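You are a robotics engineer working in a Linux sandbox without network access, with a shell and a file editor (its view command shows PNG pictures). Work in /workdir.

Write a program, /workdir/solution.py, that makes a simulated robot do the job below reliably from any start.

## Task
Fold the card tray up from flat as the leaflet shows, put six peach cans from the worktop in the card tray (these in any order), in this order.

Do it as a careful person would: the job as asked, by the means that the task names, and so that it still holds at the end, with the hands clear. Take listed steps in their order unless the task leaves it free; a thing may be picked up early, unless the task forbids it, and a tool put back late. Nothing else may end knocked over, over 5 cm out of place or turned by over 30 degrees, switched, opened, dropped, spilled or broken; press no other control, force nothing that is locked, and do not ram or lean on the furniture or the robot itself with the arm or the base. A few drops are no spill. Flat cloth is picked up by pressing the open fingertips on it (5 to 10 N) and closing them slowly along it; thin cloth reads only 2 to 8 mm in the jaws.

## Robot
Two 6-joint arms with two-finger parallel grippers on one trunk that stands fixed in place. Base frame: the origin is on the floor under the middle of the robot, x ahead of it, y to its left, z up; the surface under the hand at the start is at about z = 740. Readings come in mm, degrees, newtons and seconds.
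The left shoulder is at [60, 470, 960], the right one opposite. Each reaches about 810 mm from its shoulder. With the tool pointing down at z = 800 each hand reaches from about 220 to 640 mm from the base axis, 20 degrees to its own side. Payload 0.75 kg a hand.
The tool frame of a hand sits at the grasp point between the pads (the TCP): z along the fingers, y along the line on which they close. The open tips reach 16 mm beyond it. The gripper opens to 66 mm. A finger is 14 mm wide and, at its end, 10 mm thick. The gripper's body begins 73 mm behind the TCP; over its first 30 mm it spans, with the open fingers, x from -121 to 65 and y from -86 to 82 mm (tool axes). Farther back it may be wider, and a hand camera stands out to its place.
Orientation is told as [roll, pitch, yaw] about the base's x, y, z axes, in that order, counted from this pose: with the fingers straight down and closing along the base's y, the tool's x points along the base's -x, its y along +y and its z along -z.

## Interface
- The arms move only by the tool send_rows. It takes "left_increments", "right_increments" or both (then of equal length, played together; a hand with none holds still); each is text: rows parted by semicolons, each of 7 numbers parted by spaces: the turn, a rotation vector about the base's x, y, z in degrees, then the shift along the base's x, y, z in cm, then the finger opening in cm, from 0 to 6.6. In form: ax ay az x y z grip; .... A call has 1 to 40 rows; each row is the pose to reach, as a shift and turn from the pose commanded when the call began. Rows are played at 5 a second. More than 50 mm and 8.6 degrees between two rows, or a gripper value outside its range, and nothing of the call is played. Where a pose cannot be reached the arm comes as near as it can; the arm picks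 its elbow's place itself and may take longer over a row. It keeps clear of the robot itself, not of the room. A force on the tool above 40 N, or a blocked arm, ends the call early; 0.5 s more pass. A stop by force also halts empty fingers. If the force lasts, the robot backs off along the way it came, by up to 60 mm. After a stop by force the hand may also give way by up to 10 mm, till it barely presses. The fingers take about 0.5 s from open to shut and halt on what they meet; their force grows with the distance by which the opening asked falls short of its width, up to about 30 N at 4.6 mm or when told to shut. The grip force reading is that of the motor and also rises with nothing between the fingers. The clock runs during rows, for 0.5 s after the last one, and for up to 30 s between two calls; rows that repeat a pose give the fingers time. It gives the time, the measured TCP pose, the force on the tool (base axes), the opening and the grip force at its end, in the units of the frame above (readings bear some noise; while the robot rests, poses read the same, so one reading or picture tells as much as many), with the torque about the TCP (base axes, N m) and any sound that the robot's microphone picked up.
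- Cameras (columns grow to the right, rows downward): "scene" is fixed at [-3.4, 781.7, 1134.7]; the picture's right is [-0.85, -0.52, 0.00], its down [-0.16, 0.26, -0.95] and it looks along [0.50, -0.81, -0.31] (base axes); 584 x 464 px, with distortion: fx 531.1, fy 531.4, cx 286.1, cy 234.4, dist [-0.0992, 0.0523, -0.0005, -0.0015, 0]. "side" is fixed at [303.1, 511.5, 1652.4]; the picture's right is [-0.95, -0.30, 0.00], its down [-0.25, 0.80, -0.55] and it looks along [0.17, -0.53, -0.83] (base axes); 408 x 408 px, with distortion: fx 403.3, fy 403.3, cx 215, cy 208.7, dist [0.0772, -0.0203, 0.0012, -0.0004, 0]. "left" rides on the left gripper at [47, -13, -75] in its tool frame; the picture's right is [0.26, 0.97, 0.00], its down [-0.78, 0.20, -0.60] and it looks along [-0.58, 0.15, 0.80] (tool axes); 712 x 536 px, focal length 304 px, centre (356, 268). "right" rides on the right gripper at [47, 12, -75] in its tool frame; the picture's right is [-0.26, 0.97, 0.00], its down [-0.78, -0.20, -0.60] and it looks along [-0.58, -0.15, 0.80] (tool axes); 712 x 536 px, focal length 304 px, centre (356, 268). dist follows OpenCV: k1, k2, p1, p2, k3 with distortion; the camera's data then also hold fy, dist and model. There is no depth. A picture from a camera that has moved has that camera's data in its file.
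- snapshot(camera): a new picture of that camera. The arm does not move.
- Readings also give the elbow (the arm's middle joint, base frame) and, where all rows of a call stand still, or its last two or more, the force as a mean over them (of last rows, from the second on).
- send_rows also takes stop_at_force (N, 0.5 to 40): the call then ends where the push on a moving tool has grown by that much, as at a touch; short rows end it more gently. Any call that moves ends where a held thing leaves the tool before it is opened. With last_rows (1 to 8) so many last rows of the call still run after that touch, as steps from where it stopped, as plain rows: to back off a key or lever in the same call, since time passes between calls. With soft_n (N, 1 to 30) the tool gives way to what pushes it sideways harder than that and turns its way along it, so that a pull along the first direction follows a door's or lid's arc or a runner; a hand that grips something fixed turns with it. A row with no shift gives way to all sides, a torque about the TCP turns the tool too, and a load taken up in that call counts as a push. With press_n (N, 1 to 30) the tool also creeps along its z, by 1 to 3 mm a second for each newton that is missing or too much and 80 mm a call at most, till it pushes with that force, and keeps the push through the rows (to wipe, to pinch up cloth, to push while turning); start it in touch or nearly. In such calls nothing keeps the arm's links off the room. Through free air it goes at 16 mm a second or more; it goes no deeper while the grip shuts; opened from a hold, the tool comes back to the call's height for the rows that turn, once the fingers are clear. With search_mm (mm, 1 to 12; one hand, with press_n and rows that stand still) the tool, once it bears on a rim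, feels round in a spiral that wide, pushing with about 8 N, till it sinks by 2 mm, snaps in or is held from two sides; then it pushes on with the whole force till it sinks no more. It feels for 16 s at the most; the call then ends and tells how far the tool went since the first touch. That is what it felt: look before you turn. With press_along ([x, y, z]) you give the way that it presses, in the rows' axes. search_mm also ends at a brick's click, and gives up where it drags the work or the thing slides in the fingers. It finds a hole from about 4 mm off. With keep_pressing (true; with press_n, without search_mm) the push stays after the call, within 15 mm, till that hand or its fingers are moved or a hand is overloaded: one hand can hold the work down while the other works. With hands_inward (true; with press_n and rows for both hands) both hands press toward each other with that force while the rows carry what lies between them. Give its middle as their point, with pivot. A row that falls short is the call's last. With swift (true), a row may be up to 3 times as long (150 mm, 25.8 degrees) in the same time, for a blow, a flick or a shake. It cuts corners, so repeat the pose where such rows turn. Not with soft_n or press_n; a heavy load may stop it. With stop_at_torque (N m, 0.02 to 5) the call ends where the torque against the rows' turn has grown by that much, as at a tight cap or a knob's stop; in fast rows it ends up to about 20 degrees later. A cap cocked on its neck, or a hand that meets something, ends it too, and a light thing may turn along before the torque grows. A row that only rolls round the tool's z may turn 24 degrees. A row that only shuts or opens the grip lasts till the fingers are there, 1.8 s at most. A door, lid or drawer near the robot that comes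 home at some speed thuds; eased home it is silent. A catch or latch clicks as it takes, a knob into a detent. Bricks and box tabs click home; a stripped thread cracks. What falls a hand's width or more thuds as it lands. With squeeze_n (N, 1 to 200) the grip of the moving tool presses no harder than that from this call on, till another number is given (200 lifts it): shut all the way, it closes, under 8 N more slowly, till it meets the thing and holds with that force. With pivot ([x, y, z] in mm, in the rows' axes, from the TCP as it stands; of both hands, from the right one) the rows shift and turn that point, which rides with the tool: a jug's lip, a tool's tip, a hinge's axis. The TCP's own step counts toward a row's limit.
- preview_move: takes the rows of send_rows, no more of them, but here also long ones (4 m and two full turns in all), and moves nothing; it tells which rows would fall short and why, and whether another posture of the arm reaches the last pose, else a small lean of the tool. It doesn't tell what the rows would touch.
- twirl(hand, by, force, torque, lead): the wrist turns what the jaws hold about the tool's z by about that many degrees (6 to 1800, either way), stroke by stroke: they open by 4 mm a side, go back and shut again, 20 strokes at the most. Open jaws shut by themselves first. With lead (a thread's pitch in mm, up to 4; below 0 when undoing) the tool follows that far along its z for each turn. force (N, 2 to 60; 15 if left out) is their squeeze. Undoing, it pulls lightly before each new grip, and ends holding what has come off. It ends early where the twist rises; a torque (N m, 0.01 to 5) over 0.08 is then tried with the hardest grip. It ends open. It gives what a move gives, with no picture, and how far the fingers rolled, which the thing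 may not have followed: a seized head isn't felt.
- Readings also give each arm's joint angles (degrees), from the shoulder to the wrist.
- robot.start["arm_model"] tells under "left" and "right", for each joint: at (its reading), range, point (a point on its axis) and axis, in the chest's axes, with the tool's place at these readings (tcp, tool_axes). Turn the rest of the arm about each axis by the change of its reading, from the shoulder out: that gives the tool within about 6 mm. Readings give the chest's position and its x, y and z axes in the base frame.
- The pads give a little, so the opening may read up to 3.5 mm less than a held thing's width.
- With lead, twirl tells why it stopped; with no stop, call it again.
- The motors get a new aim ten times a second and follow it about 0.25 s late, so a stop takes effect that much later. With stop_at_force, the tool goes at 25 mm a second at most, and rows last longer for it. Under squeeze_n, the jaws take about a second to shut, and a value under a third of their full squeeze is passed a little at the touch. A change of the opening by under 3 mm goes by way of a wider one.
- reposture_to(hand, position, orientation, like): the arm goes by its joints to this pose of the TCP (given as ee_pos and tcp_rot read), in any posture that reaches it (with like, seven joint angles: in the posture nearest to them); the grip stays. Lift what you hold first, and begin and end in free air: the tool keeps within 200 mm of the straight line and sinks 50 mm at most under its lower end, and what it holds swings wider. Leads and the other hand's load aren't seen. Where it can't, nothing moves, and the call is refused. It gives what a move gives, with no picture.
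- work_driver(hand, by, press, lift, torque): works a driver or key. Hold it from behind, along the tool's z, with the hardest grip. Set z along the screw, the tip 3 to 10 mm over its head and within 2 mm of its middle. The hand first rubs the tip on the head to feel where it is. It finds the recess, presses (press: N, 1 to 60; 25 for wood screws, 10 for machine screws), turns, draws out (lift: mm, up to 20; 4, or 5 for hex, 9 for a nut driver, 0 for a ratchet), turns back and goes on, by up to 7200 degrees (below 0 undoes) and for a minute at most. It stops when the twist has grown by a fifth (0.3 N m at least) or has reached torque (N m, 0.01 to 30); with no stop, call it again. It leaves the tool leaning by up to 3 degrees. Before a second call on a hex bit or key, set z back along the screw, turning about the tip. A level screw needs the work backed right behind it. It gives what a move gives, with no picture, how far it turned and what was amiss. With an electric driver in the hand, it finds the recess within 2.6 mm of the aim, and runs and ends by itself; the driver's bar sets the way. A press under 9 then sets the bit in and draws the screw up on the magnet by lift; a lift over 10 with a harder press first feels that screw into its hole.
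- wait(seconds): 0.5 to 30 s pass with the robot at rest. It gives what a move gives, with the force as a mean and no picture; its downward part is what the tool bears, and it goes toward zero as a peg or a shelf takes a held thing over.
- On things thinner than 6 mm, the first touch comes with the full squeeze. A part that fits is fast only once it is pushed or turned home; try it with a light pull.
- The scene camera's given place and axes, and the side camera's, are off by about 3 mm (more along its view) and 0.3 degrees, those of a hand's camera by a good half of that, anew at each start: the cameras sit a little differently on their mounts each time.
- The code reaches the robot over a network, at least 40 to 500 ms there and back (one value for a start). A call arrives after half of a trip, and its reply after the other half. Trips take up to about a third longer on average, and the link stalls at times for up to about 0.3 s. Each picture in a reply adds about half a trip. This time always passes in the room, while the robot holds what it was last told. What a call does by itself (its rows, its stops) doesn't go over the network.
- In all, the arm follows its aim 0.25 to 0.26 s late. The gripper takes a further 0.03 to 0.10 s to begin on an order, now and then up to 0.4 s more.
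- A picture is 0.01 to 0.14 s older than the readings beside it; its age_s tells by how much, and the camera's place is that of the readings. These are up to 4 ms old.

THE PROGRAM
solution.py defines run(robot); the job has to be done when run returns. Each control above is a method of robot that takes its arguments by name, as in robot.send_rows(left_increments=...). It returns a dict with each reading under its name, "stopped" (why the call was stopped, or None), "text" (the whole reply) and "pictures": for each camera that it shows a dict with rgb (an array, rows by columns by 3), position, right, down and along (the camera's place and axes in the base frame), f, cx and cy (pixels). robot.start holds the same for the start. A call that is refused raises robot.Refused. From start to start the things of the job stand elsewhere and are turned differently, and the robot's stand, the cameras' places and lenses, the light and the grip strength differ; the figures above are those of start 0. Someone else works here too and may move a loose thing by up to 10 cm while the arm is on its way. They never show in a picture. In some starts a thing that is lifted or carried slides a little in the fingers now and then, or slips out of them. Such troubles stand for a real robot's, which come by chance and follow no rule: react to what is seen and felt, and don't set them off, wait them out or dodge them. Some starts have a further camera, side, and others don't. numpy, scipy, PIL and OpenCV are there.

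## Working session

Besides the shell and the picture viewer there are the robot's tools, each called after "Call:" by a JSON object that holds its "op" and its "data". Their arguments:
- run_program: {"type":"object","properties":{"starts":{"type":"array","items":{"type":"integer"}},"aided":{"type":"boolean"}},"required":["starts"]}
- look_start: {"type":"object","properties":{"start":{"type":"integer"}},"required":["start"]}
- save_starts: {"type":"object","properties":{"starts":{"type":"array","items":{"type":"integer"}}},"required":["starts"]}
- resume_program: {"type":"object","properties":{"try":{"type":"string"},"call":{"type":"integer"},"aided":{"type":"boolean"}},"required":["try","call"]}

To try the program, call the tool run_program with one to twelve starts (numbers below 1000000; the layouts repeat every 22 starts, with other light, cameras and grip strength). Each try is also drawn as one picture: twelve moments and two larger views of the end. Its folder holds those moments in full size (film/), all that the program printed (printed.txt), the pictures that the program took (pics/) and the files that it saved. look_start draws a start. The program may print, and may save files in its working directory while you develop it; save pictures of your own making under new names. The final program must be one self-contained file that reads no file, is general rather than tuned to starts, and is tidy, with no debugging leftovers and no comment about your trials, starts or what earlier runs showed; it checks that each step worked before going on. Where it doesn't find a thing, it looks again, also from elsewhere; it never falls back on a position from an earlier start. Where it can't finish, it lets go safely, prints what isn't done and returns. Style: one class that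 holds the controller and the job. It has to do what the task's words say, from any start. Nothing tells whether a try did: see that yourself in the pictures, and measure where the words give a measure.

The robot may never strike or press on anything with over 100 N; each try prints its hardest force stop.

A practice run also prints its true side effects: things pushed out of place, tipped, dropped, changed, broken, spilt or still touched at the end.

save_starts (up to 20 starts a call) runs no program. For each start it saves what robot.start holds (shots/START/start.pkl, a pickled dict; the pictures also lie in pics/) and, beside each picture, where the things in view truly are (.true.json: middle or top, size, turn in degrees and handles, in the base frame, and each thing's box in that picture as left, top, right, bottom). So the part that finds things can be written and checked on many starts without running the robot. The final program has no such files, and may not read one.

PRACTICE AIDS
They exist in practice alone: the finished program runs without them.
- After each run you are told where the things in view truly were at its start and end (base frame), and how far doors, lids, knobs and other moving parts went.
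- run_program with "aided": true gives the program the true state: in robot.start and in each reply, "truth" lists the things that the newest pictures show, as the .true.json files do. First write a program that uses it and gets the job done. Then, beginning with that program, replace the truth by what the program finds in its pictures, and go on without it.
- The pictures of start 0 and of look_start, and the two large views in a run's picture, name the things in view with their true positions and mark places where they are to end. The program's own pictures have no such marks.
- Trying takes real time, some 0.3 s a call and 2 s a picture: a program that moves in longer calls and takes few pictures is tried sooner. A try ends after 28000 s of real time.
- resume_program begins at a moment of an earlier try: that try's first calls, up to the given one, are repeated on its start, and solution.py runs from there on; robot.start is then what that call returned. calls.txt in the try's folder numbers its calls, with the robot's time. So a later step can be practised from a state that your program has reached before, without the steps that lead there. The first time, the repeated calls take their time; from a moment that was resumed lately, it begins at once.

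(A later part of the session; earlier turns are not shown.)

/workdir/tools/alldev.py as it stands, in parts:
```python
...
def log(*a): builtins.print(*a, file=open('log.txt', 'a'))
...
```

Call:
{"op": "run_program", "data": {"starts": [101,102,103,105,106,108,109,110,111,112], "aided": true}}

```text
start 101: the program ran to its end; ended at 1226 s after 531 calls; force stops 0; side effects: none; picture: runs/056_start101/film.png
truly, at the start (base frame, mm): card tray middle [440.0, -53.0, 741.0], turned -108.0 degrees; peach can middle [329.0, 338.0, 785.0], turned -143.0 degrees; card tray inside top [444.0, -54.0, 743.0], turned -108.0 degrees; peach can middle [410.0, 297.0, 785.0], turned -90.0 degrees; peach can middle [408.0, -346.0, 785.0], turned -60.0 degrees; peach can middle [306.0, -328.0, 785.0], turned -115.0 degrees; peach can middle [568.0, 239.0, 785.0], turned -45.0 degrees; peach can middle [508.0, -344.0, 785.0], turned -132.0 degrees; card tray right front ear middle [298.0, -158.0, 741.0], turned to 0.0 degrees (shut 90.0, open 0.0); card tray right outer wall middle [396.0, -186.0, 741.0], turned to 0.0 degrees (shut 90.0, open 0.0); card tray right wall top middle [387.0, -214.0, 741.0], turned to 0.0 degrees (shut 90.0, open 0.0); card tray right inner wall middle [378.0, -242.0, 741.0], turned to 0.0 degrees (shut 90.0, open 0.0); card tray front wall middle [342.0, -20.0, 741.0], turned to 0.0 degrees (shut 90.0, open 0.0); card tray right back ear middle [492.0, -222.0, 741.0], turned to 0.0 degrees (shut 90.0, open 0.0); card tray left front ear middle [389.0, 116.0, 741.0], turned to 0.0 degrees (shut 90.0, open 0.0); card tray back wall middle [538.0, -85.0, 741.0], turned to 0.0 degrees (shut 90.0, open 0.0)
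truly, at the end (base frame, mm): card tray middle [399.0, -5.0, 741.0], turned -88.0 degrees; peach can middle [436.0, -1.0, 788.0], turned -96.0 degrees; card tray inside top [403.0, -5.0, 743.0], turned -88.0 degrees; peach can middle [363.0, -8.0, 788.0], turned -156.0 degrees; peach can middle [435.0, -73.0, 788.0], turned 57.0 degrees; peach can middle [433.0, 60.0, 788.0], turned -119.0 degrees; peach can middle [362.0, -71.0, 788.0], turned -99.0 degrees; peach can middle [359.0, 59.0, 788.0], turned -72.0 degrees; card tray left wall top middle [396.0, 105.0, 795.0], turned to 89.3 degrees (shut 90.0, open 0.0); card tray right wall top middle [402.0, -115.0, 795.0], turned to 88.6 degrees (shut 90.0, open 0.0); card tray left outer wall middle [396.0, 108.0, 768.0], turned to 89.5 degrees (shut 90.0, open 0.0); card tray right outer wall middle [402.0, -119.0, 768.0], turned to 89.5 degrees (shut 90.0, open 0.0); card tray left inner wall middle [396.0, 101.0, 768.0], turned to 89.9 degrees (shut 90.0, open 0.0); tank lid middle [353.0, -574.0, 760.0], turned -90.0 degrees; ice tube middle [473.0, -570.0, 799.0], turned -75.0 degrees
truly, parts that move: card tray right front ear turns from 90 (shut) to 0 (open) degrees: 0 at the start, -34.9 to 147.8 on the way, 89.6 at the end; card tray right outer wall turns from 90 (shut) to 0 (open) degrees: 0 at the start, -0.2 to 90.5 on the way, 89.5 at the end; card tray right wall top turns from 90 (shut) to 0 (open) degrees: 0 at the start, 0 to 98.4 on the way, 88.6 at the end; card tray right inner wall turns from 90 (shut) to 0 (open) degrees: 0 at the start, 0 to 108.9 on the way, 90.6 at the end; card tray front wall turns from 90 (shut) to 0 (open) degrees: 0 at the start, 0 to 148.3 on the way, 89.3 at the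 end; card tray right back ear turns from 90 (shut) to 0 (open) degrees: 0 at the start, -71.5 to 146.1 on the way, 89.6 at the end; card tray left front ear turns from 90 (shut) to 0 (open) degrees: 0 at the start, -34.9 to 144.5 on the way, 89.6 at the end; card tray back wall turns from 90 (shut) to 0 (open) degrees: 0 at the start, 0 to 158.7 on the way, 88.5 at the end
{'drag_flat': 1, 'crack_wall': 4, 'raise_wall': 2, 'turn_ears': 2, 'crack_end': 2, 'raise_end': 2, 'roll_end': 2, 'drag_by_wall': 1, 'pack_can': 6}

start 102: the program ran to its end; ended at 1193 s after 547 calls; force stops 1, the hardest at 40 N; side effects: none; picture: runs/056_start102/film.png
truly, at the start (base frame, mm): card tray middle [407.0, 50.0, 741.0], turned 86.0 degrees; peach can middle [609.0, 233.0, 785.0], turned -50.0 degrees; card tray inside top [403.0, 50.0, 743.0], turned 86.0 degrees; peach can middle [502.0, -295.0, 785.0], turned -132.0 degrees; peach can middle [319.0, -343.0, 785.0], turned -137.0 degrees; peach can middle [303.0, 275.0, 785.0], turned -138.0 degrees; peach can middle [403.0, 326.0, 785.0], turned -110.0 degrees; peach can middle [407.0, -306.0, 785.0], turned -93.0 degrees; card tray right back ear middle [315.0, 200.0, 741.0], turned to 0.0 degrees (shut 90.0, open 0.0); card tray right outer wall middle [416.0, 189.0, 741.0], turned to 0.0 degrees (shut 90.0, open 0.0); card tray right wall top middle [418.0, 219.0, 741.0], turned to 0.0 degrees (shut 90.0, open 0.0); card tray right inner wall middle [420.0, 249.0, 741.0], turned to 0.0 degrees (shut 90.0, open 0.0); card tray left back ear middle [297.0, -88.0, 741.0], turned to 0.0 degrees (shut 90.0, open 0.0); card tray left inner wall middle [395.0, -149.0, 741.0], turned to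 0.0 degrees (shut 90.0, open 0.0); card tray right front ear middle [518.0, 187.0, 741.0], turned to 0.0 degrees (shut 90.0, open 0.0); card tray left wall top middle [397.0, -120.0, 741.0], turned to 0.0 degrees (shut 90.0, open 0.0)
truly, at the end (base frame, mm): card tray middle [418.0, 31.0, 741.0], turned 90.0 degrees; peach can middle [456.0, 31.0, 788.0], turned -148.0 degrees; peach can middle [382.0, 32.0, 788.0], turned -115.0 degrees; peach can middle [454.0, 100.0, 788.0], turned 137.0 degrees; peach can middle [452.0, -38.0, 788.0], turned 19.0 degrees; peach can middle [382.0, -34.0, 788.0], turned -165.0 degrees; peach can middle [381.0, 98.0, 788.0], turned -75.0 degrees; card tray left wall top middle [418.0, -79.0, 795.0], turned to 89.2 degrees (shut 90.0, open 0.0); card tray right wall top middle [418.0, 142.0, 795.0], turned to 88.8 degrees (shut 90.0, open 0.0); card tray left outer wall middle [418.0, -82.0, 768.0], turned to 89.5 degrees (shut 90.0, open 0.0); card tray right outer wall middle [418.0, 145.0, 768.0], turned to 89.5 degrees (shut 90.0, open 0.0); card tray left inner wall middle [418.0, -75.0, 769.0], turned to 90.0 degrees (shut 90.0, open 0.0); card tray right inner wall middle [418.0, 138.0, 769.0], turned to 90.4 degrees (shut 90.0, open 0.0); tank lid middle [353.0, -574.0, 760.0], turned -90.0 degrees; ice tube middle [473.0, -570.0, 799.0], turned -75.0 degrees
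truly, parts that move: card tray right back ear turns from 90 (shut) to 0 (open) degrees: 0 at the start, -34.8 to 144.6 on the way, 89.6 at the end; card tray right outer wall turns from 90 (shut) to 0 (open) degrees: 0 at the start, -0.1 to 90.5 on the way, 89.5 at the end; card tray right wall top turns from 90 (shut) to 0 (open) degrees: 0 at the start, -0.1 to 98.4 on the way, 88.8 at the end; card tray right inner wall turns from 90 (shut) to 0 (open) degrees: 0 at the start, 0 to 109 on the way, 90.4 at the end; card tray left back ear turns from 90 (shut) to 0 (open) degrees: 0 at the start, -34.8 to 147.2 on the way, 89.6 at the end; card tray left inner wall turns from 90 (shut) to 0 (open) degrees: 0 at the start, -0.1 to 109.6 on the way, 90 at the end; card tray right front ear turns from 90 (shut) to 0 (open) degrees: 0 at the start, -39.1 to 148.9 on the way, 89.6 at the end; card tray left wall top turns from 90 (shut) to 0 (open) degrees: 0 at the start, 0 to 98.9 on the way, 89.2 at the end
{'drag_flat': 1, 'crack_wall': 5, 'raise_wall': 2, 'turn_ears': 2, 'crack_end': 2, 'raise_end': 2, 'roll_end': 2, 'drag_by_wall': 1, 'pack_can': 6}

start 103: the program ran to its end; ended at 1027 s after 536 calls; force stops 1, the hardest at 40 N; side effects: none; picture: runs/056_start103/film.png
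truly, at the start (base frame, mm): card tray middle [426.0, -37.0, 741.0], turned -82.0 degrees; peach can middle [399.0, -359.0, 785.0], turned -63.0 degrees; card tray inside top [430.0, -37.0, 743.0], turned -82.0 degrees; peach can middle [310.0, -382.0, 785.0], turned -109.0 degrees; peach can middle [540.0, -335.0, 785.0], turned -132.0 degrees; peach can middle [402.0, 271.0, 785.0], turned -69.0 degrees; peach can middle [314.0, 264.0, 785.0], turned -133.0 degrees; peach can middle [579.0, 271.0, 785.0], turned -44.0 degrees; card tray right inner wall middle [452.0, -235.0, 741.0], turned to 0.0 degrees (shut 90.0, open 0.0); card tray left front ear middle [306.0, 92.0, 741.0], turned to 0.0 degrees (shut 90.0, open 0.0); card tray right wall top middle [449.0, -206.0, 741.0], turned to 0.0 degrees (shut 90.0, open 0.0); card tray left outer wall middle [408.0, 102.0, 741.0], turned to 0.0 degrees (shut 90.0, open 0.0); card tray left wall top middle [404.0, 131.0, 741.0], turned to 0.0 degrees (shut 90.0, open 0.0); card tray left inner wall middle [400.0, 160.0, 741.0], turned to 0.0 degrees (shut 90.0, open 0.0); card tray right outer wall middle [445.0, -176.0, 741.0], turned to 0.0 degrees (shut 90.0, open 0.0); card tray right back ear middle [546.0, -167.0, 741.0], turned to 0.0 degrees (shut 90.0, open 0.0)
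truly, at the end (base frame, mm): card tray middle [394.0, -69.0, 741.0], turned -90.0 degrees; peach can middle [430.0, -68.0, 788.0], turned -87.0 degrees; peach can middle [355.0, -68.0, 788.0], turned 137.0 degrees; peach can middle [429.0, -133.0, 788.0], turned -26.0 degrees; peach can middle [427.0, -2.0, 788.0], turned -175.0 degrees; peach can middle [355.0, -134.0, 788.0], turned -103.0 degrees; peach can middle [357.0, -3.0, 788.0], turned -71.0 degrees; card tray right wall top middle [393.0, -179.0, 795.0], turned to 88.7 degrees (shut 90.0, open 0.0); card tray left wall top middle [395.0, 41.0, 795.0], turned to 88.9 degrees (shut 90.0, open 0.0); card tray right outer wall middle [393.0, -183.0, 768.0], turned to 89.4 degrees (shut 90.0, open 0.0); card tray left outer wall middle [395.0, 45.0, 768.0], turned to 89.4 degrees (shut 90.0, open 0.0); card tray right inner wall middle [393.0, -175.0, 769.0], turned to 90.5 degrees (shut 90.0, open 0.0); card tray left inner wall middle [395.0, 37.0, 769.0], turned to 90.4 degrees (shut 90.0, open 0.0); tank lid middle [353.0, -624.0, 760.0], turned -90.0 degrees; ice tube middle [473.0, -620.0, 799.0], turned -75.0 degrees
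truly, parts that move: card tray right inner wall turns from 90 (shut) to 0 (open) degrees: 0 at the start, 0 to 108.9 on the way, 90.5 at the end; card tray left front ear turns from 90 (shut) to 0 (open) degrees: 0 at the start, -31.2 to 148.5 on the way, 89.6 at the end; card tray right wall top turns from 90 (shut) to 0 (open) degrees: 0 at the start, -0.1 to 97.9 on the way, 88.7 at the end; card tray left outer wall turns from 90 (shut) to 0 (open) degrees: 0 at the start, -0.1 to 90.5 on the way, 89.4 at the end; card tray left wall top turns from 90 (shut) to 0 (open) degrees: 0 at the start, 0 to 98.4 on the way, 88.9 at the end; card tray left inner wall turns from 90 (shut) to 0 (open) degrees: 0 at the start, -0.1 to 109.2 on the way, 90.4 at the end; card tray right outer wall turns from 90 (shut) to 0 (open) degrees: 0 at the start, -0.2 to 90.5 on the way, 89.4 at the end; card tray right back ear turns from 90 (shut) to 0 (open) degrees: 0 at the start, -36.4 to 148.4 on the way, 89.6 at the end
{'crack_wall': 4, 'raise_wall': 2, 'turn_ears': 2, 'crack_end': 2, 'raise_end': 2, 'roll_end': 2, 'drag_by_wall': 1, 'pack_can': 7}

start 105: the program ran to its end; ended at 1083 s after 548 calls; force stops 0; side effects: none; picture: runs/056_start105/film.png
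truly, at the start (base frame, mm): card tray middle [414.0, 36.0, 741.0], turned -121.0 degrees; peach can middle [617.0, 225.0, 785.0], turned -81.0 degrees; card tray inside top [418.0, 34.0, 743.0], turned -121.0 degrees; peach can middle [309.0, -282.0, 785.0], turned -122.0 degrees; peach can middle [311.0, 295.0, 785.0], turned -130.0 degrees; peach can middle [405.0, -320.0, 785.0], turned -33.0 degrees; peach can middle [405.0, 309.0, 785.0], turned -80.0 degrees; peach can middle [490.0, -330.0, 785.0], turned -173.0 degrees; card tray left front ear middle [402.0, 212.0, 741.0], turned to 0.0 degrees (shut 90.0, open 0.0); card tray front wall middle [326.0, 89.0, 741.0], turned to 0.0 degrees (shut 90.0, open 0.0); card tray left outer wall middle [487.0, 155.0, 741.0], turned to 0.0 degrees (shut 90.0, open 0.0); card tray left wall top middle [502.0, 181.0, 741.0], turned to 0.0 degrees (shut 90.0, open 0.0); card tray right wall top middle [326.0, -110.0, 741.0], turned to 0.0 degrees (shut 90.0, open 0.0); card tray right outer wall middle [342.0, -84.0, 741.0], turned to 0.0 degrees (shut 90.0, open 0.0); card tray right inner wall middle [311.0, -135.0, 741.0], turned to 0.0 degrees (shut 90.0, open 0.0); card tray left inner wall middle [517.0, 206.0, 741.0], turned to 0.0 degrees (shut 90.0, open 0.0)
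truly, at the end (base frame, mm): card tray middle [395.0, -34.0, 741.0], turned -91.0 degrees; peach can middle [434.0, -34.0, 788.0], turned -112.0 degrees; peach can middle [358.0, -36.0, 788.0], turned -145.0 degrees; peach can middle [432.0, 30.0, 788.0], turned -112.0 degrees; peach can middle [430.0, -100.0, 788.0], turned 79.0 degrees; peach can middle [356.0, -99.0, 788.0], turned -144.0 degrees; peach can middle [358.0, 32.0, 788.0], turned -106.0 degrees; card tray left wall top middle [397.0, 76.0, 795.0], turned to 89.6 degrees (shut 90.0, open 0.0); card tray right wall top middle [393.0, -144.0, 795.0], turned to 89.8 degrees (shut 90.0, open 0.0); card tray left outer wall middle [397.0, 79.0, 768.0], turned to 89.5 degrees (shut 90.0, open 0.0); card tray right outer wall middle [393.0, -148.0, 768.0], turned to 89.5 degrees (shut 90.0, open 0.0); card tray left inner wall middle [397.0, 72.0, 768.0], turned to 89.6 degrees (shut 90.0, open 0.0); card tray right inner wall middle [393.0, -141.0, 768.0], turned to 89.4 degrees (shut 90.0, open 0.0); tank lid middle [353.0, -574.0, 760.0], turned -90.0 degrees; ice tube middle [473.0, -570.0, 799.0], turned -75.0 degrees
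truly, parts that move: card tray left front ear turns from 90 (shut) to 0 (open) degrees: 0 at the start, -36.9 to 146.1 on the way, 89.6 at the end; card tray front wall turns from 90 (shut) to 0 (open) degrees: 0 at the start, 0 to 148.8 on the way, 89.6 at the end; card tray left outer wall turns from 90 (shut) to 0 (open) degrees: 0 at the start, -0.2 to 90.5 on the way, 89.5 at the end; card tray left wall top turns from 90 (shut) to 0 (open) degrees: 0 at the start, 0 to 99 on the way, 89.6 at the end; card tray right wall top turns from 90 (shut) to 0 (open) degrees: 0 at the start, 0 to 98.4 on the way, 89.8 at the end; card tray right outer wall turns from 90 (shut) to 0 (open) degrees: 0 at the start, -0.2 to 90.5 on the way, 89.5 at the end; card tray right inner wall turns from 90 (shut) to 0 (open) degrees: 0 at the start, 0 to 109.4 on the way, 89.4 at the end; card tray left inner wall turns from 90 (shut) to 0 (open) degrees: 0 at the start, 0 to 108.8 on the way, 89.6 at the end
{'drag_flat': 1, 'crack_wall': 4, 'raise_wall': 2, 'turn_ears': 2, 'crack_end': 2, 'raise_end': 2, 'roll_end': 2, 'drag_by_wall': 1, 'pack_can': 7}

start 106: the program ran to its end; ended at 1187 s after 546 calls; force stops 0; side effects: none; picture: runs/056_start106/film.png
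truly, at the start (base frame, mm): card tray middle [458.0, -38.0, 741.0], turned -78.0 degrees; peach can middle [467.0, 234.0, 785.0], turned -92.0 degrees; card tray inside top [461.0, -37.0, 743.0], turned -78.0 degrees; peach can middle [628.0, 229.0, 785.0], turned -80.0 degrees; peach can middle [460.0, -352.0, 785.0], turned -73.0 degrees; peach can middle [567.0, -364.0, 785.0], turned -126.0 degrees; peach can middle [376.0, 306.0, 785.0], turned -140.0 degrees; peach can middle [380.0, -357.0, 785.0], turned -98.0 degrees; card tray right front ear middle [388.0, -201.0, 741.0], turned to 0.0 degrees (shut 90.0, open 0.0); card tray right outer wall middle [487.0, -175.0, 741.0], turned to 0.0 degrees (shut 90.0, open 0.0); card tray right wall top middle [493.0, -204.0, 741.0], turned to 0.0 degrees (shut 90.0, open 0.0); card tray front wall middle [357.0, -60.0, 741.0], turned to 0.0 degrees (shut 90.0, open 0.0); card tray right inner wall middle [499.0, -233.0, 741.0], turned to 0.0 degrees (shut 90.0, open 0.0); card tray left front ear middle [328.0, 82.0, 741.0], turned to 0.0 degrees (shut 90.0, open 0.0); card tray left wall top middle [422.0, 128.0, 741.0], turned to 0.0 degrees (shut 90.0, open 0.0); card tray left outer wall middle [428.0, 99.0, 741.0], turned to 0.0 degrees (shut 90.0, open 0.0)
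truly, at the end (base frame, mm): card tray middle [416.0, -18.0, 741.0], turned -90.0 degrees; peach can middle [453.0, -19.0, 788.0], turned -81.0 degrees; card tray inside top [420.0, -18.0, 743.0], turned -90.0 degrees; peach can middle [379.0, -16.0, 788.0], turned -76.0 degrees; peach can middle [458.0, -82.0, 788.0], turned -42.0 degrees; peach can middle [456.0, 45.0, 788.0], turned -58.0 degrees; peach can middle [383.0, -84.0, 788.0], turned -89.0 degrees; peach can middle [380.0, 46.0, 788.0], turned -113.0 degrees; card tray right wall top middle [416.0, -128.0, 795.0], turned to 89.2 degrees (shut 90.0, open 0.0); card tray left wall top middle [415.0, 92.0, 795.0], turned to 89.3 degrees (shut 90.0, open 0.0); card tray right outer wall middle [416.0, -131.0, 768.0], turned to 89.5 degrees (shut 90.0, open 0.0); card tray left outer wall middle [415.0, 96.0, 768.0], turned to 89.5 degrees (shut 90.0, open 0.0); card tray right inner wall middle [416.0, -124.0, 769.0], turned to 90.0 degrees (shut 90.0, open 0.0); card tray left inner wall middle [415.0, 89.0, 768.0], turned to 90.0 degrees (shut 90.0, open 0.0); tank lid middle [403.0, -624.0, 760.0], turned -90.0 degrees
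truly, parts that move: card tray right front ear turns from 90 (shut) to 0 (open) degrees: 0 at the start, -38.7 to 147.9 on the way, 89.6 at the end; card tray right outer wall turns from 90 (shut) to 0 (open) degrees: 0 at the start, -0.2 to 90.5 on the way, 89.5 at the end; card tray right wall top turns from 90 (shut) to 0 (open) degrees: 0 at the start, 0 to 98.6 on the way, 89.2 at the end; card tray front wall turns from 90 (shut) to 0 (open) degrees: 0 at the start, 0 to 149.2 on the way, 89.9 at the end; card tray right inner wall turns from 90 (shut) to 0 (open) degrees: 0 at the start, -0.1 to 112.5 on the way, 90 at the end; card tray left front ear turns from 90 (shut) to 0 (open) degrees: 0 at the start, -38.7 to 148.3 on the way, 89.6 at the end; card tray left wall top turns from 90 (shut) to 0 (open) degrees: 0 at the start, 0 to 98.1 on the way, 89.3 at the end; card tray left outer wall turns from 90 (shut) to 0 (open) degrees: 0 at the start, -0.2 to 90.5 on the way, 89.5 at the end
{'drag_flat': 1, 'crack_wall': 4, 'raise_wall': 2, 'turn_ears': 2, 'crack_end': 2, 'raise_end': 2, 'roll_end': 2, 'drag_by_wall': 1, 'pack_can': 7}

start 108: the program ran to its end; ended at 1101 s after 549 calls; force stops 1, the hardest at 40 N; side effects: none; picture: runs/056_start108/film.png
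truly, at the start (base frame, mm): card tray middle [501.0, -2.0, 741.0], turned 91.0 degrees; peach can middle [374.0, 260.0, 785.0], turned -151.0 degrees; card tray inside top [497.0, -2.0, 743.0], turned 91.0 degrees; peach can middle [597.0, -365.0, 785.0], turned -161.0 degrees; peach can middle [459.0, -358.0, 785.0], turned -65.0 degrees; peach can middle [378.0, -348.0, 785.0], turned -94.0 degrees; peach can middle [456.0, 263.0, 785.0], turned -90.0 degrees; peach can middle [662.0, 248.0, 785.0], turned -58.0 degrees; card tray right back ear middle [395.0, 140.0, 741.0], turned to 0.0 degrees (shut 90.0, open 0.0); card tray back wall middle [398.0, -4.0, 741.0], turned to 0.0 degrees (shut 90.0, open 0.0); card tray right outer wall middle [497.0, 138.0, 741.0], turned to 0.0 degrees (shut 90.0, open 0.0); card tray right wall top middle [496.0, 168.0, 741.0], turned to 0.0 degrees (shut 90.0, open 0.0); card tray right inner wall middle [496.0, 197.0, 741.0], turned to 0.0 degrees (shut 90.0, open 0.0); card tray left back ear middle [402.0, -149.0, 741.0], turned to 0.0 degrees (shut 90.0, open 0.0); card tray left inner wall middle [506.0, -201.0, 741.0], turned to 0.0 degrees (shut 90.0, open 0.0); card tray left wall top middle [505.0, -172.0, 741.0], turned to 0.0 degrees (shut 90.0, open 0.0)
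truly, at the end (base frame, mm): card tray middle [412.0, -61.0, 741.0], turned 90.0 degrees; peach can middle [451.0, -61.0, 788.0], turned 113.0 degrees; peach can middle [377.0, -60.0, 788.0], turned -75.0 degrees; peach can middle [450.0, 4.0, 788.0], turned -38.0 degrees; peach can middle [450.0, -127.0, 788.0], turned -25.0 degrees; peach can middle [376.0, -127.0, 788.0], turned -123.0 degrees; peach can middle [377.0, 4.0, 788.0], turned -86.0 degrees; card tray right wall top middle [412.0, 50.0, 795.0], turned to 87.1 degrees (shut 90.0, open 0.0); card tray left wall top middle [412.0, -171.0, 795.0], turned to 88.8 degrees (shut 90.0, open 0.0); card tray right back ear middle [369.0, 49.0, 767.0], turned to 89.6 degrees (shut 90.0, open 0.0); card tray right outer wall middle [412.0, 53.0, 768.0], turned to 89.5 degrees (shut 90.0, open 0.0); card tray left outer wall middle [412.0, -174.0, 768.0], turned to 89.5 degrees (shut 90.0, open 0.0); card tray right inner wall middle [412.0, 46.0, 769.0], turned to 92.1 degrees (shut 90.0, open 0.0); tank lid middle [403.0, -624.0, 760.0], turned -90.0 degrees; ice tube middle [523.0, -620.0, 799.0], turned -75.0 degrees
truly, parts that move: card tray right back ear turns from 90 (shut) to 0 (open) degrees: 0 at the start, -37.3 to 145 on the way, 89.6 at the end; card tray back wall turns from 90 (shut) to 0 (open) degrees: 0 at the start, 0 to 148.9 on the way, 89.1 at the end; card tray right outer wall turns from 90 (shut) to 0 (open) degrees: 0 at the start, -0.1 to 90.5 on the way, 89.5 at the end; card tray right wall top turns from 90 (shut) to 0 (open) degrees: 0 at the start, -0.2 to 99.1 on the way, 87.1 at the end; card tray right inner wall turns from 90 (shut) to 0 (open) degrees: 0 at the start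, -0.2 to 108.7 on the way, 92.1 at the end; card tray left back ear turns from 90 (shut) to 0 (open) degrees: 0 at the start, -37.3 to 148 on the way, 89.6 at the end; card tray left inner wall turns from 90 (shut) to 0 (open) degrees: 0 at the start, 0 to 109.4 on the way, 90.4 at the end; card tray left wall top turns from 90 (shut) to 0 (open) degrees: 0 at the start, -0.1 to 98.4 on the way, 88.8 at the end
{'drag_flat': 1, 'crack_wall': 4, 'raise_wall': 2, 'turn_ears': 2, 'crack_end': 2, 'raise_end': 2, 'roll_end': 2, 'drag_by_wall': 1, 'pack_can': 7}

start 109: the program ran to its end; ended at 1378 s after 565 calls; force stops 1, the hardest at 40 N; side effects: none; picture: runs/056_start109/film.png
truly, at the start (base frame, mm): card tray middle [454.0, 61.0, 741.0], turned 88.0 degrees; peach can middle [533.0, -313.0, 785.0], turned -169.0 degrees; card tray inside top [450.0, 61.0, 743.0], turned 88.0 degrees; peach can middle [406.0, 321.0, 785.0], turned -105.0 degrees; peach can middle [574.0, 290.0, 785.0], turned -57.0 degrees; peach can middle [317.0, -280.0, 785.0], turned -113.0 degrees; peach can middle [309.0, 325.0, 785.0], turned -138.0 degrees; peach can middle [415.0, -296.0, 785.0], turned -88.0 degrees; card tray left inner wall middle [448.0, -139.0, 741.0], turned to 0.0 degrees (shut 90.0, open 0.0); card tray left wall top middle [449.0, -109.0, 741.0], turned to 0.0 degrees (shut 90.0, open 0.0); card tray left back ear middle [348.0, -81.0, 741.0], turned to 0.0 degrees (shut 90.0, open 0.0); card tray left outer wall middle [450.0, -79.0, 741.0], turned to 0.0 degrees (shut 90.0, open 0.0); card tray right back ear middle [357.0, 208.0, 741.0], turned to 0.0 degrees (shut 90.0, open 0.0); card tray right outer wall middle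 [458.0, 201.0, 741.0], turned to 0.0 degrees (shut 90.0, open 0.0); card tray right wall top middle [459.0, 230.0, 741.0], turned to 0.0 degrees (shut 90.0, open 0.0); card tray right inner wall middle [460.0, 260.0, 741.0], turned to 0.0 degrees (shut 90.0, open 0.0)
truly, at the end (base frame, mm): card tray middle [392.0, -22.0, 741.0], turned 90.0 degrees; peach can middle [429.0, -21.0, 788.0], turned 131.0 degrees; peach can middle [357.0, -21.0, 788.0], turned -109.0 degrees; peach can middle [426.0, 43.0, 788.0], turned 142.0 degrees; peach can middle [427.0, -89.0, 788.0], turned -137.0 degrees; peach can middle [354.0, -89.0, 788.0], turned -139.0 degrees; peach can middle [358.0, 42.0, 788.0], turned -89.0 degrees; card tray right wall top middle [392.0, 88.0, 795.0], turned to 89.9 degrees (shut 90.0, open 0.0); card tray left wall top middle [392.0, -132.0, 795.0], turned to 89.2 degrees (shut 90.0, open 0.0); card tray right outer wall middle [392.0, 92.0, 768.0], turned to 89.5 degrees (shut 90.0, open 0.0); card tray left outer wall middle [392.0, -135.0, 768.0], turned to 89.5 degrees (shut 90.0, open 0.0); card tray right inner wall middle [392.0, 84.0, 768.0], turned to 89.4 degrees (shut 90.0, open 0.0); card tray left inner wall middle [392.0, -128.0, 769.0], turned to 90.1 degrees (shut 90.0, open 0.0); tank lid middle [353.0, -574.0, 760.0], turned -90.0 degrees; ice tube middle [473.0, -570.0, 799.0], turned -75.0 degrees
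truly, parts that move: card tray left inner wall turns from 90 (shut) to 0 (open) degrees: 0 at the start, -0.1 to 109.4 on the way, 90.1 at the end; card tray left wall top turns from 90 (shut) to 0 (open) degrees: 0 at the start, -0.1 to 98.7 on the way, 89.2 at the end; card tray left back ear turns from 90 (shut) to 0 (open) degrees: 0 at the start, -31.5 to 150.6 on the way, 89.6 at the end; card tray left outer wall turns from 90 (shut) to 0 (open) degrees: 0 at the start, -0.2 to 90.5 on the way, 89.5 at the end; card tray right back ear turns from 90 (shut) to 0 (open) degrees: 0 at the start, -31.5 to 142.1 on the way, 89.6 at the end; card tray right outer wall turns from 90 (shut) to 0 (open) degrees: 0 at the start, -0.2 to 90.5 on the way, 89.5 at the end; card tray right wall top turns from 90 (shut) to 0 (open) degrees: 0 at the start, -0.1 to 98.6 on the way, 89.9 at the end; card tray right inner wall turns from 90 (shut) to 0 (open) degrees: 0 at the start, 0 to 109 on the way, 89.4 at the end
{'drag_flat': 1, 'crack_wall': 5, 'raise_wall': 2, 'turn_ears': 2, 'crack_end': 2, 'raise_end': 2, 'roll_end': 2, 'drag_by_wall': 1, 'pack_can': 7}

start 110: the program ran to its end; ended at 1041 s after 542 calls; force stops 0; side effects: none; picture: runs/056_start110/film.png
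truly, at the start (base frame, mm): card tray middle [486.0, -35.0, 741.0], turned -98.0 degrees; peach can middle [584.0, -306.0, 785.0], turned -161.0 degrees; card tray inside top [490.0, -36.0, 743.0], turned -98.0 degrees; peach can middle [546.0, 298.0, 785.0], turned -38.0 degrees; peach can middle [375.0, 328.0, 785.0], turned -143.0 degrees; peach can middle [364.0, -350.0, 785.0], turned -95.0 degrees; peach can middle [437.0, -324.0, 785.0], turned -88.0 degrees; peach can middle [462.0, 326.0, 785.0], turned -83.0 degrees; card tray right front ear middle [365.0, -163.0, 741.0], turned to 0.0 degrees (shut 90.0, open 0.0); card tray left front ear middle [406.0, 122.0, 741.0], turned to 0.0 degrees (shut 90.0, open 0.0); card tray right inner wall middle [458.0, -232.0, 741.0], turned to 0.0 degrees (shut 90.0, open 0.0); card tray right wall top middle [462.0, -203.0, 741.0], turned to 0.0 degrees (shut 90.0, open 0.0); card tray right outer wall middle [466.0, -174.0, 741.0], turned to 0.0 degrees (shut 90.0, open 0.0); card tray front wall middle [384.0, -20.0, 741.0], turned to 0.0 degrees (shut 90.0, open 0.0); card tray left outer wall middle [506.0, 104.0, 741.0], turned to 0.0 degrees (shut 90.0, open 0.0); card tray left wall top middle [510.0, 133.0, 741.0], turned to 0.0 degrees (shut 90.0, open 0.0)
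truly, at the end (base frame, mm): card tray middle [409.0, 2.0, 741.0], turned -91.0 degrees; peach can middle [447.0, 1.0, 788.0], turned -18.0 degrees; card tray inside top [413.0, 2.0, 743.0], turned -91.0 degrees; peach can middle [374.0, 0.0, 788.0], turned -168.0 degrees; peach can middle [448.0, -63.0, 788.0], turned 28.0 degrees; peach can middle [448.0, 65.0, 788.0], turned -120.0 degrees; peach can middle [373.0, 68.0, 788.0], turned -74.0 degrees; peach can middle [370.0, -64.0, 788.0], turned -123.0 degrees; card tray left wall top middle [411.0, 113.0, 795.0], turned to 88.5 degrees (shut 90.0, open 0.0); card tray right wall top middle [406.0, -108.0, 795.0], turned to 89.3 degrees (shut 90.0, open 0.0); card tray left outer wall middle [411.0, 116.0, 768.0], turned to 89.4 degrees (shut 90.0, open 0.0); card tray right outer wall middle [406.0, -111.0, 768.0], turned to 89.4 degrees (shut 90.0, open 0.0); card tray right inner wall middle [407.0, -104.0, 768.0], turned to 89.9 degrees (shut 90.0, open 0.0); tank lid middle [403.0, -574.0, 760.0], turned -90.0 degrees; ice tube middle [523.0, -570.0, 799.0], turned -75.0 degrees
truly, parts that move: card tray right front ear turns from 90 (shut) to 0 (open) degrees: 0 at the start, -45.5 to 147.3 on the way, 89.6 at the end; card tray left front ear turns from 90 (shut) to 0 (open) degrees: 0 at the start, -45.5 to 147.1 on the way, 89.6 at the end; card tray right inner wall turns from 90 (shut) to 0 (open) degrees: 0 at the start, -0.1 to 109.7 on the way, 89.9 at the end; card tray right wall top turns from 90 (shut) to 0 (open) degrees: 0 at the start, 0 to 98.9 on the way, 89.3 at the end; card tray right outer wall turns from 90 (shut) to 0 (open) degrees: 0 at the start, -0.2 to 90.5 on the way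, 89.4 at the end; card tray front wall turns from 90 (shut) to 0 (open) degrees: 0 at the start, 0 to 150.9 on the way, 87.3 at the end; card tray left outer wall turns from 90 (shut) to 0 (open) degrees: 0 at the start, -0.2 to 90.5 on the way, 89.4 at the end; card tray left wall top turns from 90 (shut) to 0 (open) degrees: 0 at the start, 0 to 98.4 on the way, 88.5 at the end
{'drag_flat': 2, 'crack_wall': 4, 'raise_wall': 2, 'turn_ears': 2, 'crack_end': 2, 'raise_end': 2, 'roll_end': 2, 'pack_can': 6}

start 111: the program ran to its end; ended at 1276 s after 580 calls; force stops 1, the hardest at 40 N; side effects: none; picture: runs/056_start111/film.png
truly, at the start (base frame, mm): card tray middle [392.0, -11.0, 741.0], turned -119.0 degrees; peach can middle [530.0, -296.0, 785.0], turned -134.0 degrees; card tray inside top [395.0, -13.0, 743.0], turned -119.0 degrees; peach can middle [410.0, 297.0, 785.0], turned -90.0 degrees; peach can middle [327.0, 276.0, 785.0], turned -124.0 degrees; peach can middle [523.0, 326.0, 785.0], turned -34.0 degrees; peach can middle [303.0, -340.0, 785.0], turned -114.0 degrees; peach can middle [394.0, -289.0, 785.0], turned -49.0 degrees; card tray left front ear middle [373.0, 165.0, 741.0], turned to 0.0 degrees (shut 90.0, open 0.0); card tray front wall middle [302.0, 39.0, 741.0], turned to 0.0 degrees (shut 90.0, open 0.0); card tray left outer wall middle [460.0, 111.0, 741.0], turned to 0.0 degrees (shut 90.0, open 0.0); card tray right back ear middle [410.0, -187.0, 741.0], turned to 0.0 degrees (shut 90.0, open 0.0); card tray left wall top middle [474.0, 137.0, 741.0], turned to 0.0 degrees (shut 90.0, open 0.0); card tray right wall top middle [309.0, -159.0, 741.0], turned to 0.0 degrees (shut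 90.0, open 0.0); card tray right inner wall middle [295.0, -185.0, 741.0], turned to 0.0 degrees (shut 90.0, open 0.0); card tray right outer wall middle [324.0, -133.0, 741.0], turned to 0.0 degrees (shut 90.0, open 0.0)
truly, at the end (base frame, mm): card tray middle [422.0, 50.0, 741.0], turned -90.0 degrees; peach can middle [460.0, 51.0, 788.0], turned -15.0 degrees; peach can middle [384.0, 51.0, 788.0], turned -123.0 degrees; peach can middle [460.0, 117.0, 788.0], turned 161.0 degrees; peach can middle [458.0, -14.0, 788.0], turned -80.0 degrees; peach can middle [383.0, 116.0, 788.0], turned -64.0 degrees; peach can middle [384.0, -12.0, 788.0], turned -106.0 degrees; card tray left wall top middle [423.0, 160.0, 795.0], turned to 89.0 degrees (shut 90.0, open 0.0); card tray right wall top middle [421.0, -60.0, 795.0], turned to 88.8 degrees (shut 90.0, open 0.0); card tray left outer wall middle [423.0, 163.0, 768.0], turned to 89.5 degrees (shut 90.0, open 0.0); card tray right outer wall middle [421.0, -64.0, 768.0], turned to 89.5 degrees (shut 90.0, open 0.0); card tray left inner wall middle [423.0, 156.0, 769.0], turned to 90.2 degrees (shut 90.0, open 0.0); tank lid middle [353.0, -574.0, 760.0], turned -90.0 degrees
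truly, parts that move: card tray left front ear turns from 90 (shut) to 0 (open) degrees: 0 at the start, -38.7 to 146.1 on the way, 89.6 at the end; card tray front wall turns from 90 (shut) to 0 (open) degrees: 0 at the start, 0 to 149.2 on the way, 89.3 at the end; card tray left outer wall turns from 90 (shut) to 0 (open) degrees: 0 at the start, -0.2 to 90.5 on the way, 89.5 at the end; card tray right back ear turns from 90 (shut) to 0 (open) degrees: 0 at the start, -64 to 147.9 on the way, 89.6 at the end; card tray left wall top turns from 90 (shut) to 0 (open) degrees: 0 at the start, 0 to 98.7 on the way, 89 at the end; card tray right wall top turns from 90 (shut) to 0 (open) degrees: 0 at the start, 0 to 99.1 on the way, 88.8 at the end; card tray right inner wall turns from 90 (shut) to 0 (open) degrees: 0 at the start, 0 to 108.7 on the way, 90.5 at the end; card tray right outer wall turns from 90 (shut) to 0 (open) degrees: 0 at the start, -0.2 to 90.5 on the way, 89.5 at the end
{'drag_flat': 1, 'crack_wall': 4, 'raise_wall': 2, 'turn_ears': 2, 'drag_by_wall': 2, 'crack_end': 2, 'raise_end': 2, 'roll_end': 2, 'pack_can': 8}

start 112: the program ran to its end; ended at 1304 s after 572 calls; force stops 2, the hardest at 40 N; side effects: none; picture: runs/056_start112/film.png
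truly, at the start (base frame, mm): card tray middle [374.0, -47.0, 741.0], turned -77.0 degrees; peach can middle [315.0, -307.0, 785.0], turned -127.0 degrees; card tray inside top [378.0, -46.0, 743.0], turned -77.0 degrees; peach can middle [408.0, 301.0, 785.0], turned -77.0 degrees; peach can middle [523.0, 340.0, 785.0], turned -21.0 degrees; peach can middle [312.0, 249.0, 785.0], turned -134.0 degrees; peach can middle [405.0, -312.0, 785.0], turned -78.0 degrees; peach can middle [561.0, -310.0, 785.0], turned -124.0 degrees; card tray right outer wall middle [405.0, -183.0, 741.0], turned to 0.0 degrees (shut 90.0, open 0.0); card tray right wall top middle [412.0, -213.0, 741.0], turned to 0.0 degrees (shut 90.0, open 0.0); card tray right front ear middle [307.0, -210.0, 741.0], turned to 0.0 degrees (shut 90.0, open 0.0); card tray right inner wall middle [419.0, -241.0, 741.0], turned to 0.0 degrees (shut 90.0, open 0.0); card tray left inner wall middle [330.0, 147.0, 741.0], turned to 0.0 degrees (shut 90.0, open 0.0); card tray left wall top middle [337.0, 119.0, 741.0], turned to 0.0 degrees (shut 90.0, open 0.0); card tray right back ear middle [506.0, -165.0, 741.0], turned to 0.0 degrees (shut 90.0, open 0.0); card tray left outer wall middle [343.0, 90.0, 741.0], turned to 0.0 degrees (shut 90.0, open 0.0)
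truly, at the end (base frame, mm): card tray middle [394.0, 25.0, 741.0], turned -90.0 degrees; peach can middle [431.0, 23.0, 788.0], turned -142.0 degrees; peach can middle [357.0, 28.0, 788.0], turned -111.0 degrees; peach can middle [429.0, -39.0, 788.0], turned -54.0 degrees; peach can middle [429.0, 89.0, 788.0], turned 177.0 degrees; peach can middle [356.0, 91.0, 788.0], turned -2.0 degrees; peach can middle [357.0, -38.0, 788.0], turned -94.0 degrees; card tray left wall top middle [394.0, 136.0, 795.0], turned to 89.2 degrees (shut 90.0, open 0.0); card tray right wall top middle [394.0, -85.0, 795.0], turned to 89.0 degrees (shut 90.0, open 0.0); card tray left outer wall middle [394.0, 139.0, 768.0], turned to 89.5 degrees (shut 90.0, open 0.0); card tray right outer wall middle [394.0, -88.0, 768.0], turned to 89.5 degrees (shut 90.0, open 0.0); card tray left inner wall middle [394.0, 132.0, 769.0], turned to 90.0 degrees (shut 90.0, open 0.0); card tray right inner wall middle [394.0, -81.0, 769.0], turned to 90.3 degrees (shut 90.0, open 0.0); tank lid middle [353.0, -574.0, 760.0], turned -90.0 degrees; ice tube middle [473.0, -570.0, 799.0], turned -75.0 degrees
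truly, parts that move: card tray right outer wall turns from 90 (shut) to 0 (open) degrees: 0 at the start, -0.2 to 90.5 on the way, 89.5 at the end; card tray right wall top turns from 90 (shut) to 0 (open) degrees: 0 at the start, -0.1 to 98.8 on the way, 89 at the end; card tray right front ear turns from 90 (shut) to 0 (open) degrees: 0 at the start, -41.1 to 150.5 on the way, 89.6 at the end; card tray right inner wall turns from 90 (shut) to 0 (open) degrees: 0 at the start, -0.1 to 108.8 on the way, 90.3 at the end; card tray left inner wall turns from 90 (shut) to 0 (open) degrees: 0 at the start, 0 to 108.8 on the way, 90 at the end; card tray left wall top turns from 90 (shut) to 0 (open) degrees: 0 at the start, 0 to 99 on the way, 89.2 at the end; card tray right back ear turns from 90 (shut) to 0 (open) degrees: 0 at the start, -71.9 to 146.8 on the way, 89.6 at the end; card tray left outer wall turns from 90 (shut) to 0 (open) degrees: 0 at the start, -0.1 to 90.5 on the way, 89.5 at the end
{'drag_flat': 1, 'crack_wall': 5, 'raise_wall': 2, 'turn_ears': 2, 'drag_by_wall': 2, 'crack_end': 2, 'raise_end': 2, 'roll_end': 2, 'pack_can': 6}
```

```bash
cd /workdir; cp tools/all.py tools/all_056.py.bak
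cat > tools/ev.sh <<'E'
#!/bin/bash
# events of a batch
for d in /workdir/runs/$1*; do echo "--- $(basename $d)"; awk '/ == /{step=$0} /INTERRUPTED|Traceback|Error|odd|thud/{print substr(step,1,50) " -> " substr($0,1,95)}' $d/log.txt; done
E
chmod +x tools/ev.sh; tools/ev.sh 056; grep -h '!!' runs/056*/log.txt | cut -d' ' -f5- | cut -c1-60 | sed 's/[0-9]\+/N/g' | sort | uniq -c
```

```text
--- 056_start101
--- 056_start102
113 == crack_wall (-1,) -> 127 INTERRUPTED stopped in row 2 (right hand): the force on the tool passed its limit at 40 N (
--- 056_start103
100 == crack_wall (-1,) -> 114 INTERRUPTED stopped in row 2 (left hand): the force on the tool passed its limit at 40 N (t
348 == pack_can (array([ 312. , -384. ,  739.9]),) -> 354 INTERRUPTED stopped in row 7 (right hand): the held thing left the tool; the commanded pose
--- 056_start105
476 == pack_can (array([ 492. , -330. ,  739.9]),) -> 478 INTERRUPTED the can has moved
--- 056_start106
25 == drag_flat (array([396., -35.,   0.]),) -> 37 INTERRUPTED the tray has moved
418 == pack_can (array([ 462. , -351. ,  739.8]),) -> 420 INTERRUPTED the can has moved
--- 056_start108
94 == crack_wall (-1,) -> 107 INTERRUPTED stopped in row 2 (right hand): the force on the tool passed its limit at 40 N (
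501 == pack_can (array([654. , 252. , 739.9]),) -> 507 INTERRUPTED stopped in row 8 (left hand): the held thing left the tool; the commanded pose 
--- 056_start109
94 == crack_wall (-1,) -> 107 INTERRUPTED stopped in row 1 (right hand): the force on the tool passed its limit at 40 N (
517 == pack_can (array([579. , 291. , 740.1]),) -> 523 INTERRUPTED stopped in row 7 (left hand): the held thing left the tool; the commanded pose 
--- 056_start110
25 == drag_flat (array([420.,  -5.,   0.]),) -> 37 INTERRUPTED the tray has moved
--- 056_start111
120 == crack_wall (-1,) -> 134 INTERRUPTED stopped in row 2 (right hand): the force on the tool passed its limit at 40 N (
404 == pack_can (array([321. , 279. , 739.9]),) -> 410 INTERRUPTED stopped in row 7 (left hand): the held thing left the tool; the commanded pose 
452 == pack_can (array([ 390. , -288. ,  739.9]),) -> 454 INTERRUPTED the can has moved
--- 056_start112
103 == crack_wall (-1,) -> 116 INTERRUPTED stopped in row 1 (left hand): the force on the tool passed its limit at 40 N (t
124 == crack_wall (-1,) -> 138 INTERRUPTED stopped in row 2 (right hand): the force on the tool passed its limit at 40 N (
     20 ['heard: click, click']
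      2 ['stopped in row N (left hand): the force on the tool passed
      3 ['stopped in row N (left hand): the held thing left the tool
      5 ['stopped in row N (right hand): the force on the tool passe
      1 ['stopped in row N (right hand): the held thing left the too
```

```bash
cd /workdir; show(){ sed -n "/^$2 ==/,/^$3/p" runs/056_start$1/log.txt | grep -v STATE | cut -c1-175 | sed 's/W+.*//' | head -${4:-14}; echo; }; show 103 348 XXX 11; show 108 501 XXX 11; show 109 517 XXX 11; show 111 404 XXX 11; grep -h "^ *!! " runs/056_start10[38]/log.txt | grep "left the tool"
```

```text
348 == pack_can (array([ 312. , -384. ,  739.9]),)
348 plan right [ 312.  -384.   739.9] (37, 0) 14 19 47 0
   353 grip r(-83,-316,53) lag(3,1,3) F2 g52 | 394,-69,0  
  !! 354 ['stopped in row 7 (right hand): the held thing left the tool; the commanded pose is now the measured one']
354 INTERRUPTED stopped in row 7 (right hand): the held thing left the tool; the commanded pose is now the measured one
362 look m507 f[197, 217, 150] at 397,-71,-1 err [ 2.8 -1.7 -0.1 -0.6] 
368 cans 405,270(3,-1) 543,-336(3,-1) 402,-360(3,-1) 582,267(3,-4) 315,-378(3,-2) 321,267(7,3)
368 == pack_can (array([ 315. , -378. ,  739.9]),)
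368 plan right [ 315.  -378.   739.9] (37, 0) 14 20 47 0
   373 grip r(-79,-309,53) lag(1,0,3) F12 g52 | 394,-69,0  
   375 up r(-78,-310,172) lag(0,1,-1) F6 g52 | 394,-69,0  

501 == pack_can (array([654. , 252. , 739.9]),)
501 plan left [654.  252.  739.9] (-37, 66) 13 -20 -48 20
   506 grip l(250,308,58) lag(-0,0,-1) F7 g52 | 412,-61,0  
  !! 507 ['stopped in row 8 (left hand): the held thing left the tool; the commanded pose is now the measured one']
507 INTERRUPTED stopped in row 8 (left hand): the held thing left the tool; the commanded pose is now the measured one
515 look m259 f[156, 148, 99] at 409,-59,0 err [-3.2  1.7 -0.1  0.4] 
521 cans 651,249(-9,4) 447,-57(-4,4) 372,-123(-4,4) 372,-60(-5,0) 447,-123(-3,4) 447,6(-3,2)
521 == pack_can (array([651. , 249. , 739.9]),)
521 plan left [651.  249.  739.9] (-37, 66) 13 -21 -48 20
   526 grip l(248,304,58) lag(0,0,-1) F6 g52 | 412,-61,0  
   528 up l(249,305,172) lag(-1,-0,-0) F5 g52 | 412,-61,0  

517 == pack_can (array([579. , 291. , 740.1]),)
517 plan left [579.  291.  740.1] (-37, 66) 14 -19 -48 10
   522 grip l(182,316,57) lag(-0,-1,-0) F12 g52 | 392,-22,0  
  !! 523 ['stopped in row 7 (left hand): the held thing left the tool; the commanded pose is now the measured one']
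523 INTERRUPTED stopped in row 7 (left hand): the held thing left the tool; the commanded pose is now the measured one
531 look m250 f[153, 127, 56] at 400,-22,-0 err [ 8.4 -0.3  0.1 -0. ] 
537 cans 579,294(4,3) 435,-21(6,0) 432,42(6,-1) 360,-87(6,2) 363,-21(6,0) 435,-87(8,2)
537 == pack_can (array([579. , 294. , 740.1]),)
537 plan left [579.  294.  740.1] (-37, 66) 14 -19 -48 20
   542 grip l(180,317,55) lag(-1,-1,1) F11 g52 | 392,-22,0  
   544 up l(180,317,171) lag(-0,-1,0) F5 g52 | 392,-22,0  

404 == pack_can (array([321. , 279. , 739.9]),)
404 plan left [321.  279.  739.9] (-37, 0) 14 -36 -40 0
   409 grip l(-97,225,54) lag(1,0,2) F9 g52 | 422,50,0  
  !! 410 ['stopped in row 7 (left hand): the held thing left the tool; the commanded pose is now the measured one']
410 INTERRUPTED stopped in row 7 (left hand): the held thing left the tool; the commanded pose is now the measured one
418 look m471 f[205, 199, 116] at 415,52,0 err [-6.8  2.  -0.1  0.2] 
424 cans 525,-294(-5,2) 402,300(-8,3) 390,-288(-4,1) 516,330(-7,4) 456,54(-4,3) 318,276(-8,4)
424 == pack_can (array([318. , 276. , 739.9]),)
424 plan left [318.  276.  739.9] (-37, 0) 14 -37 -40 0
   429 grip l(-99,222,54) lag(1,-0,2) F10 g52 | 422,50,0  
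   431 up l(-98,221,170) lag(0,1,1) F6 g52 | 422,50,0  

  !! 354 ['stopped in row 7 (right hand): the held thing left the tool; the commanded pose is now the measured one']
  !! 507 ['stopped in row 8 (left hand): the held thing left the tool; the commanded pose is now the measured one']
```

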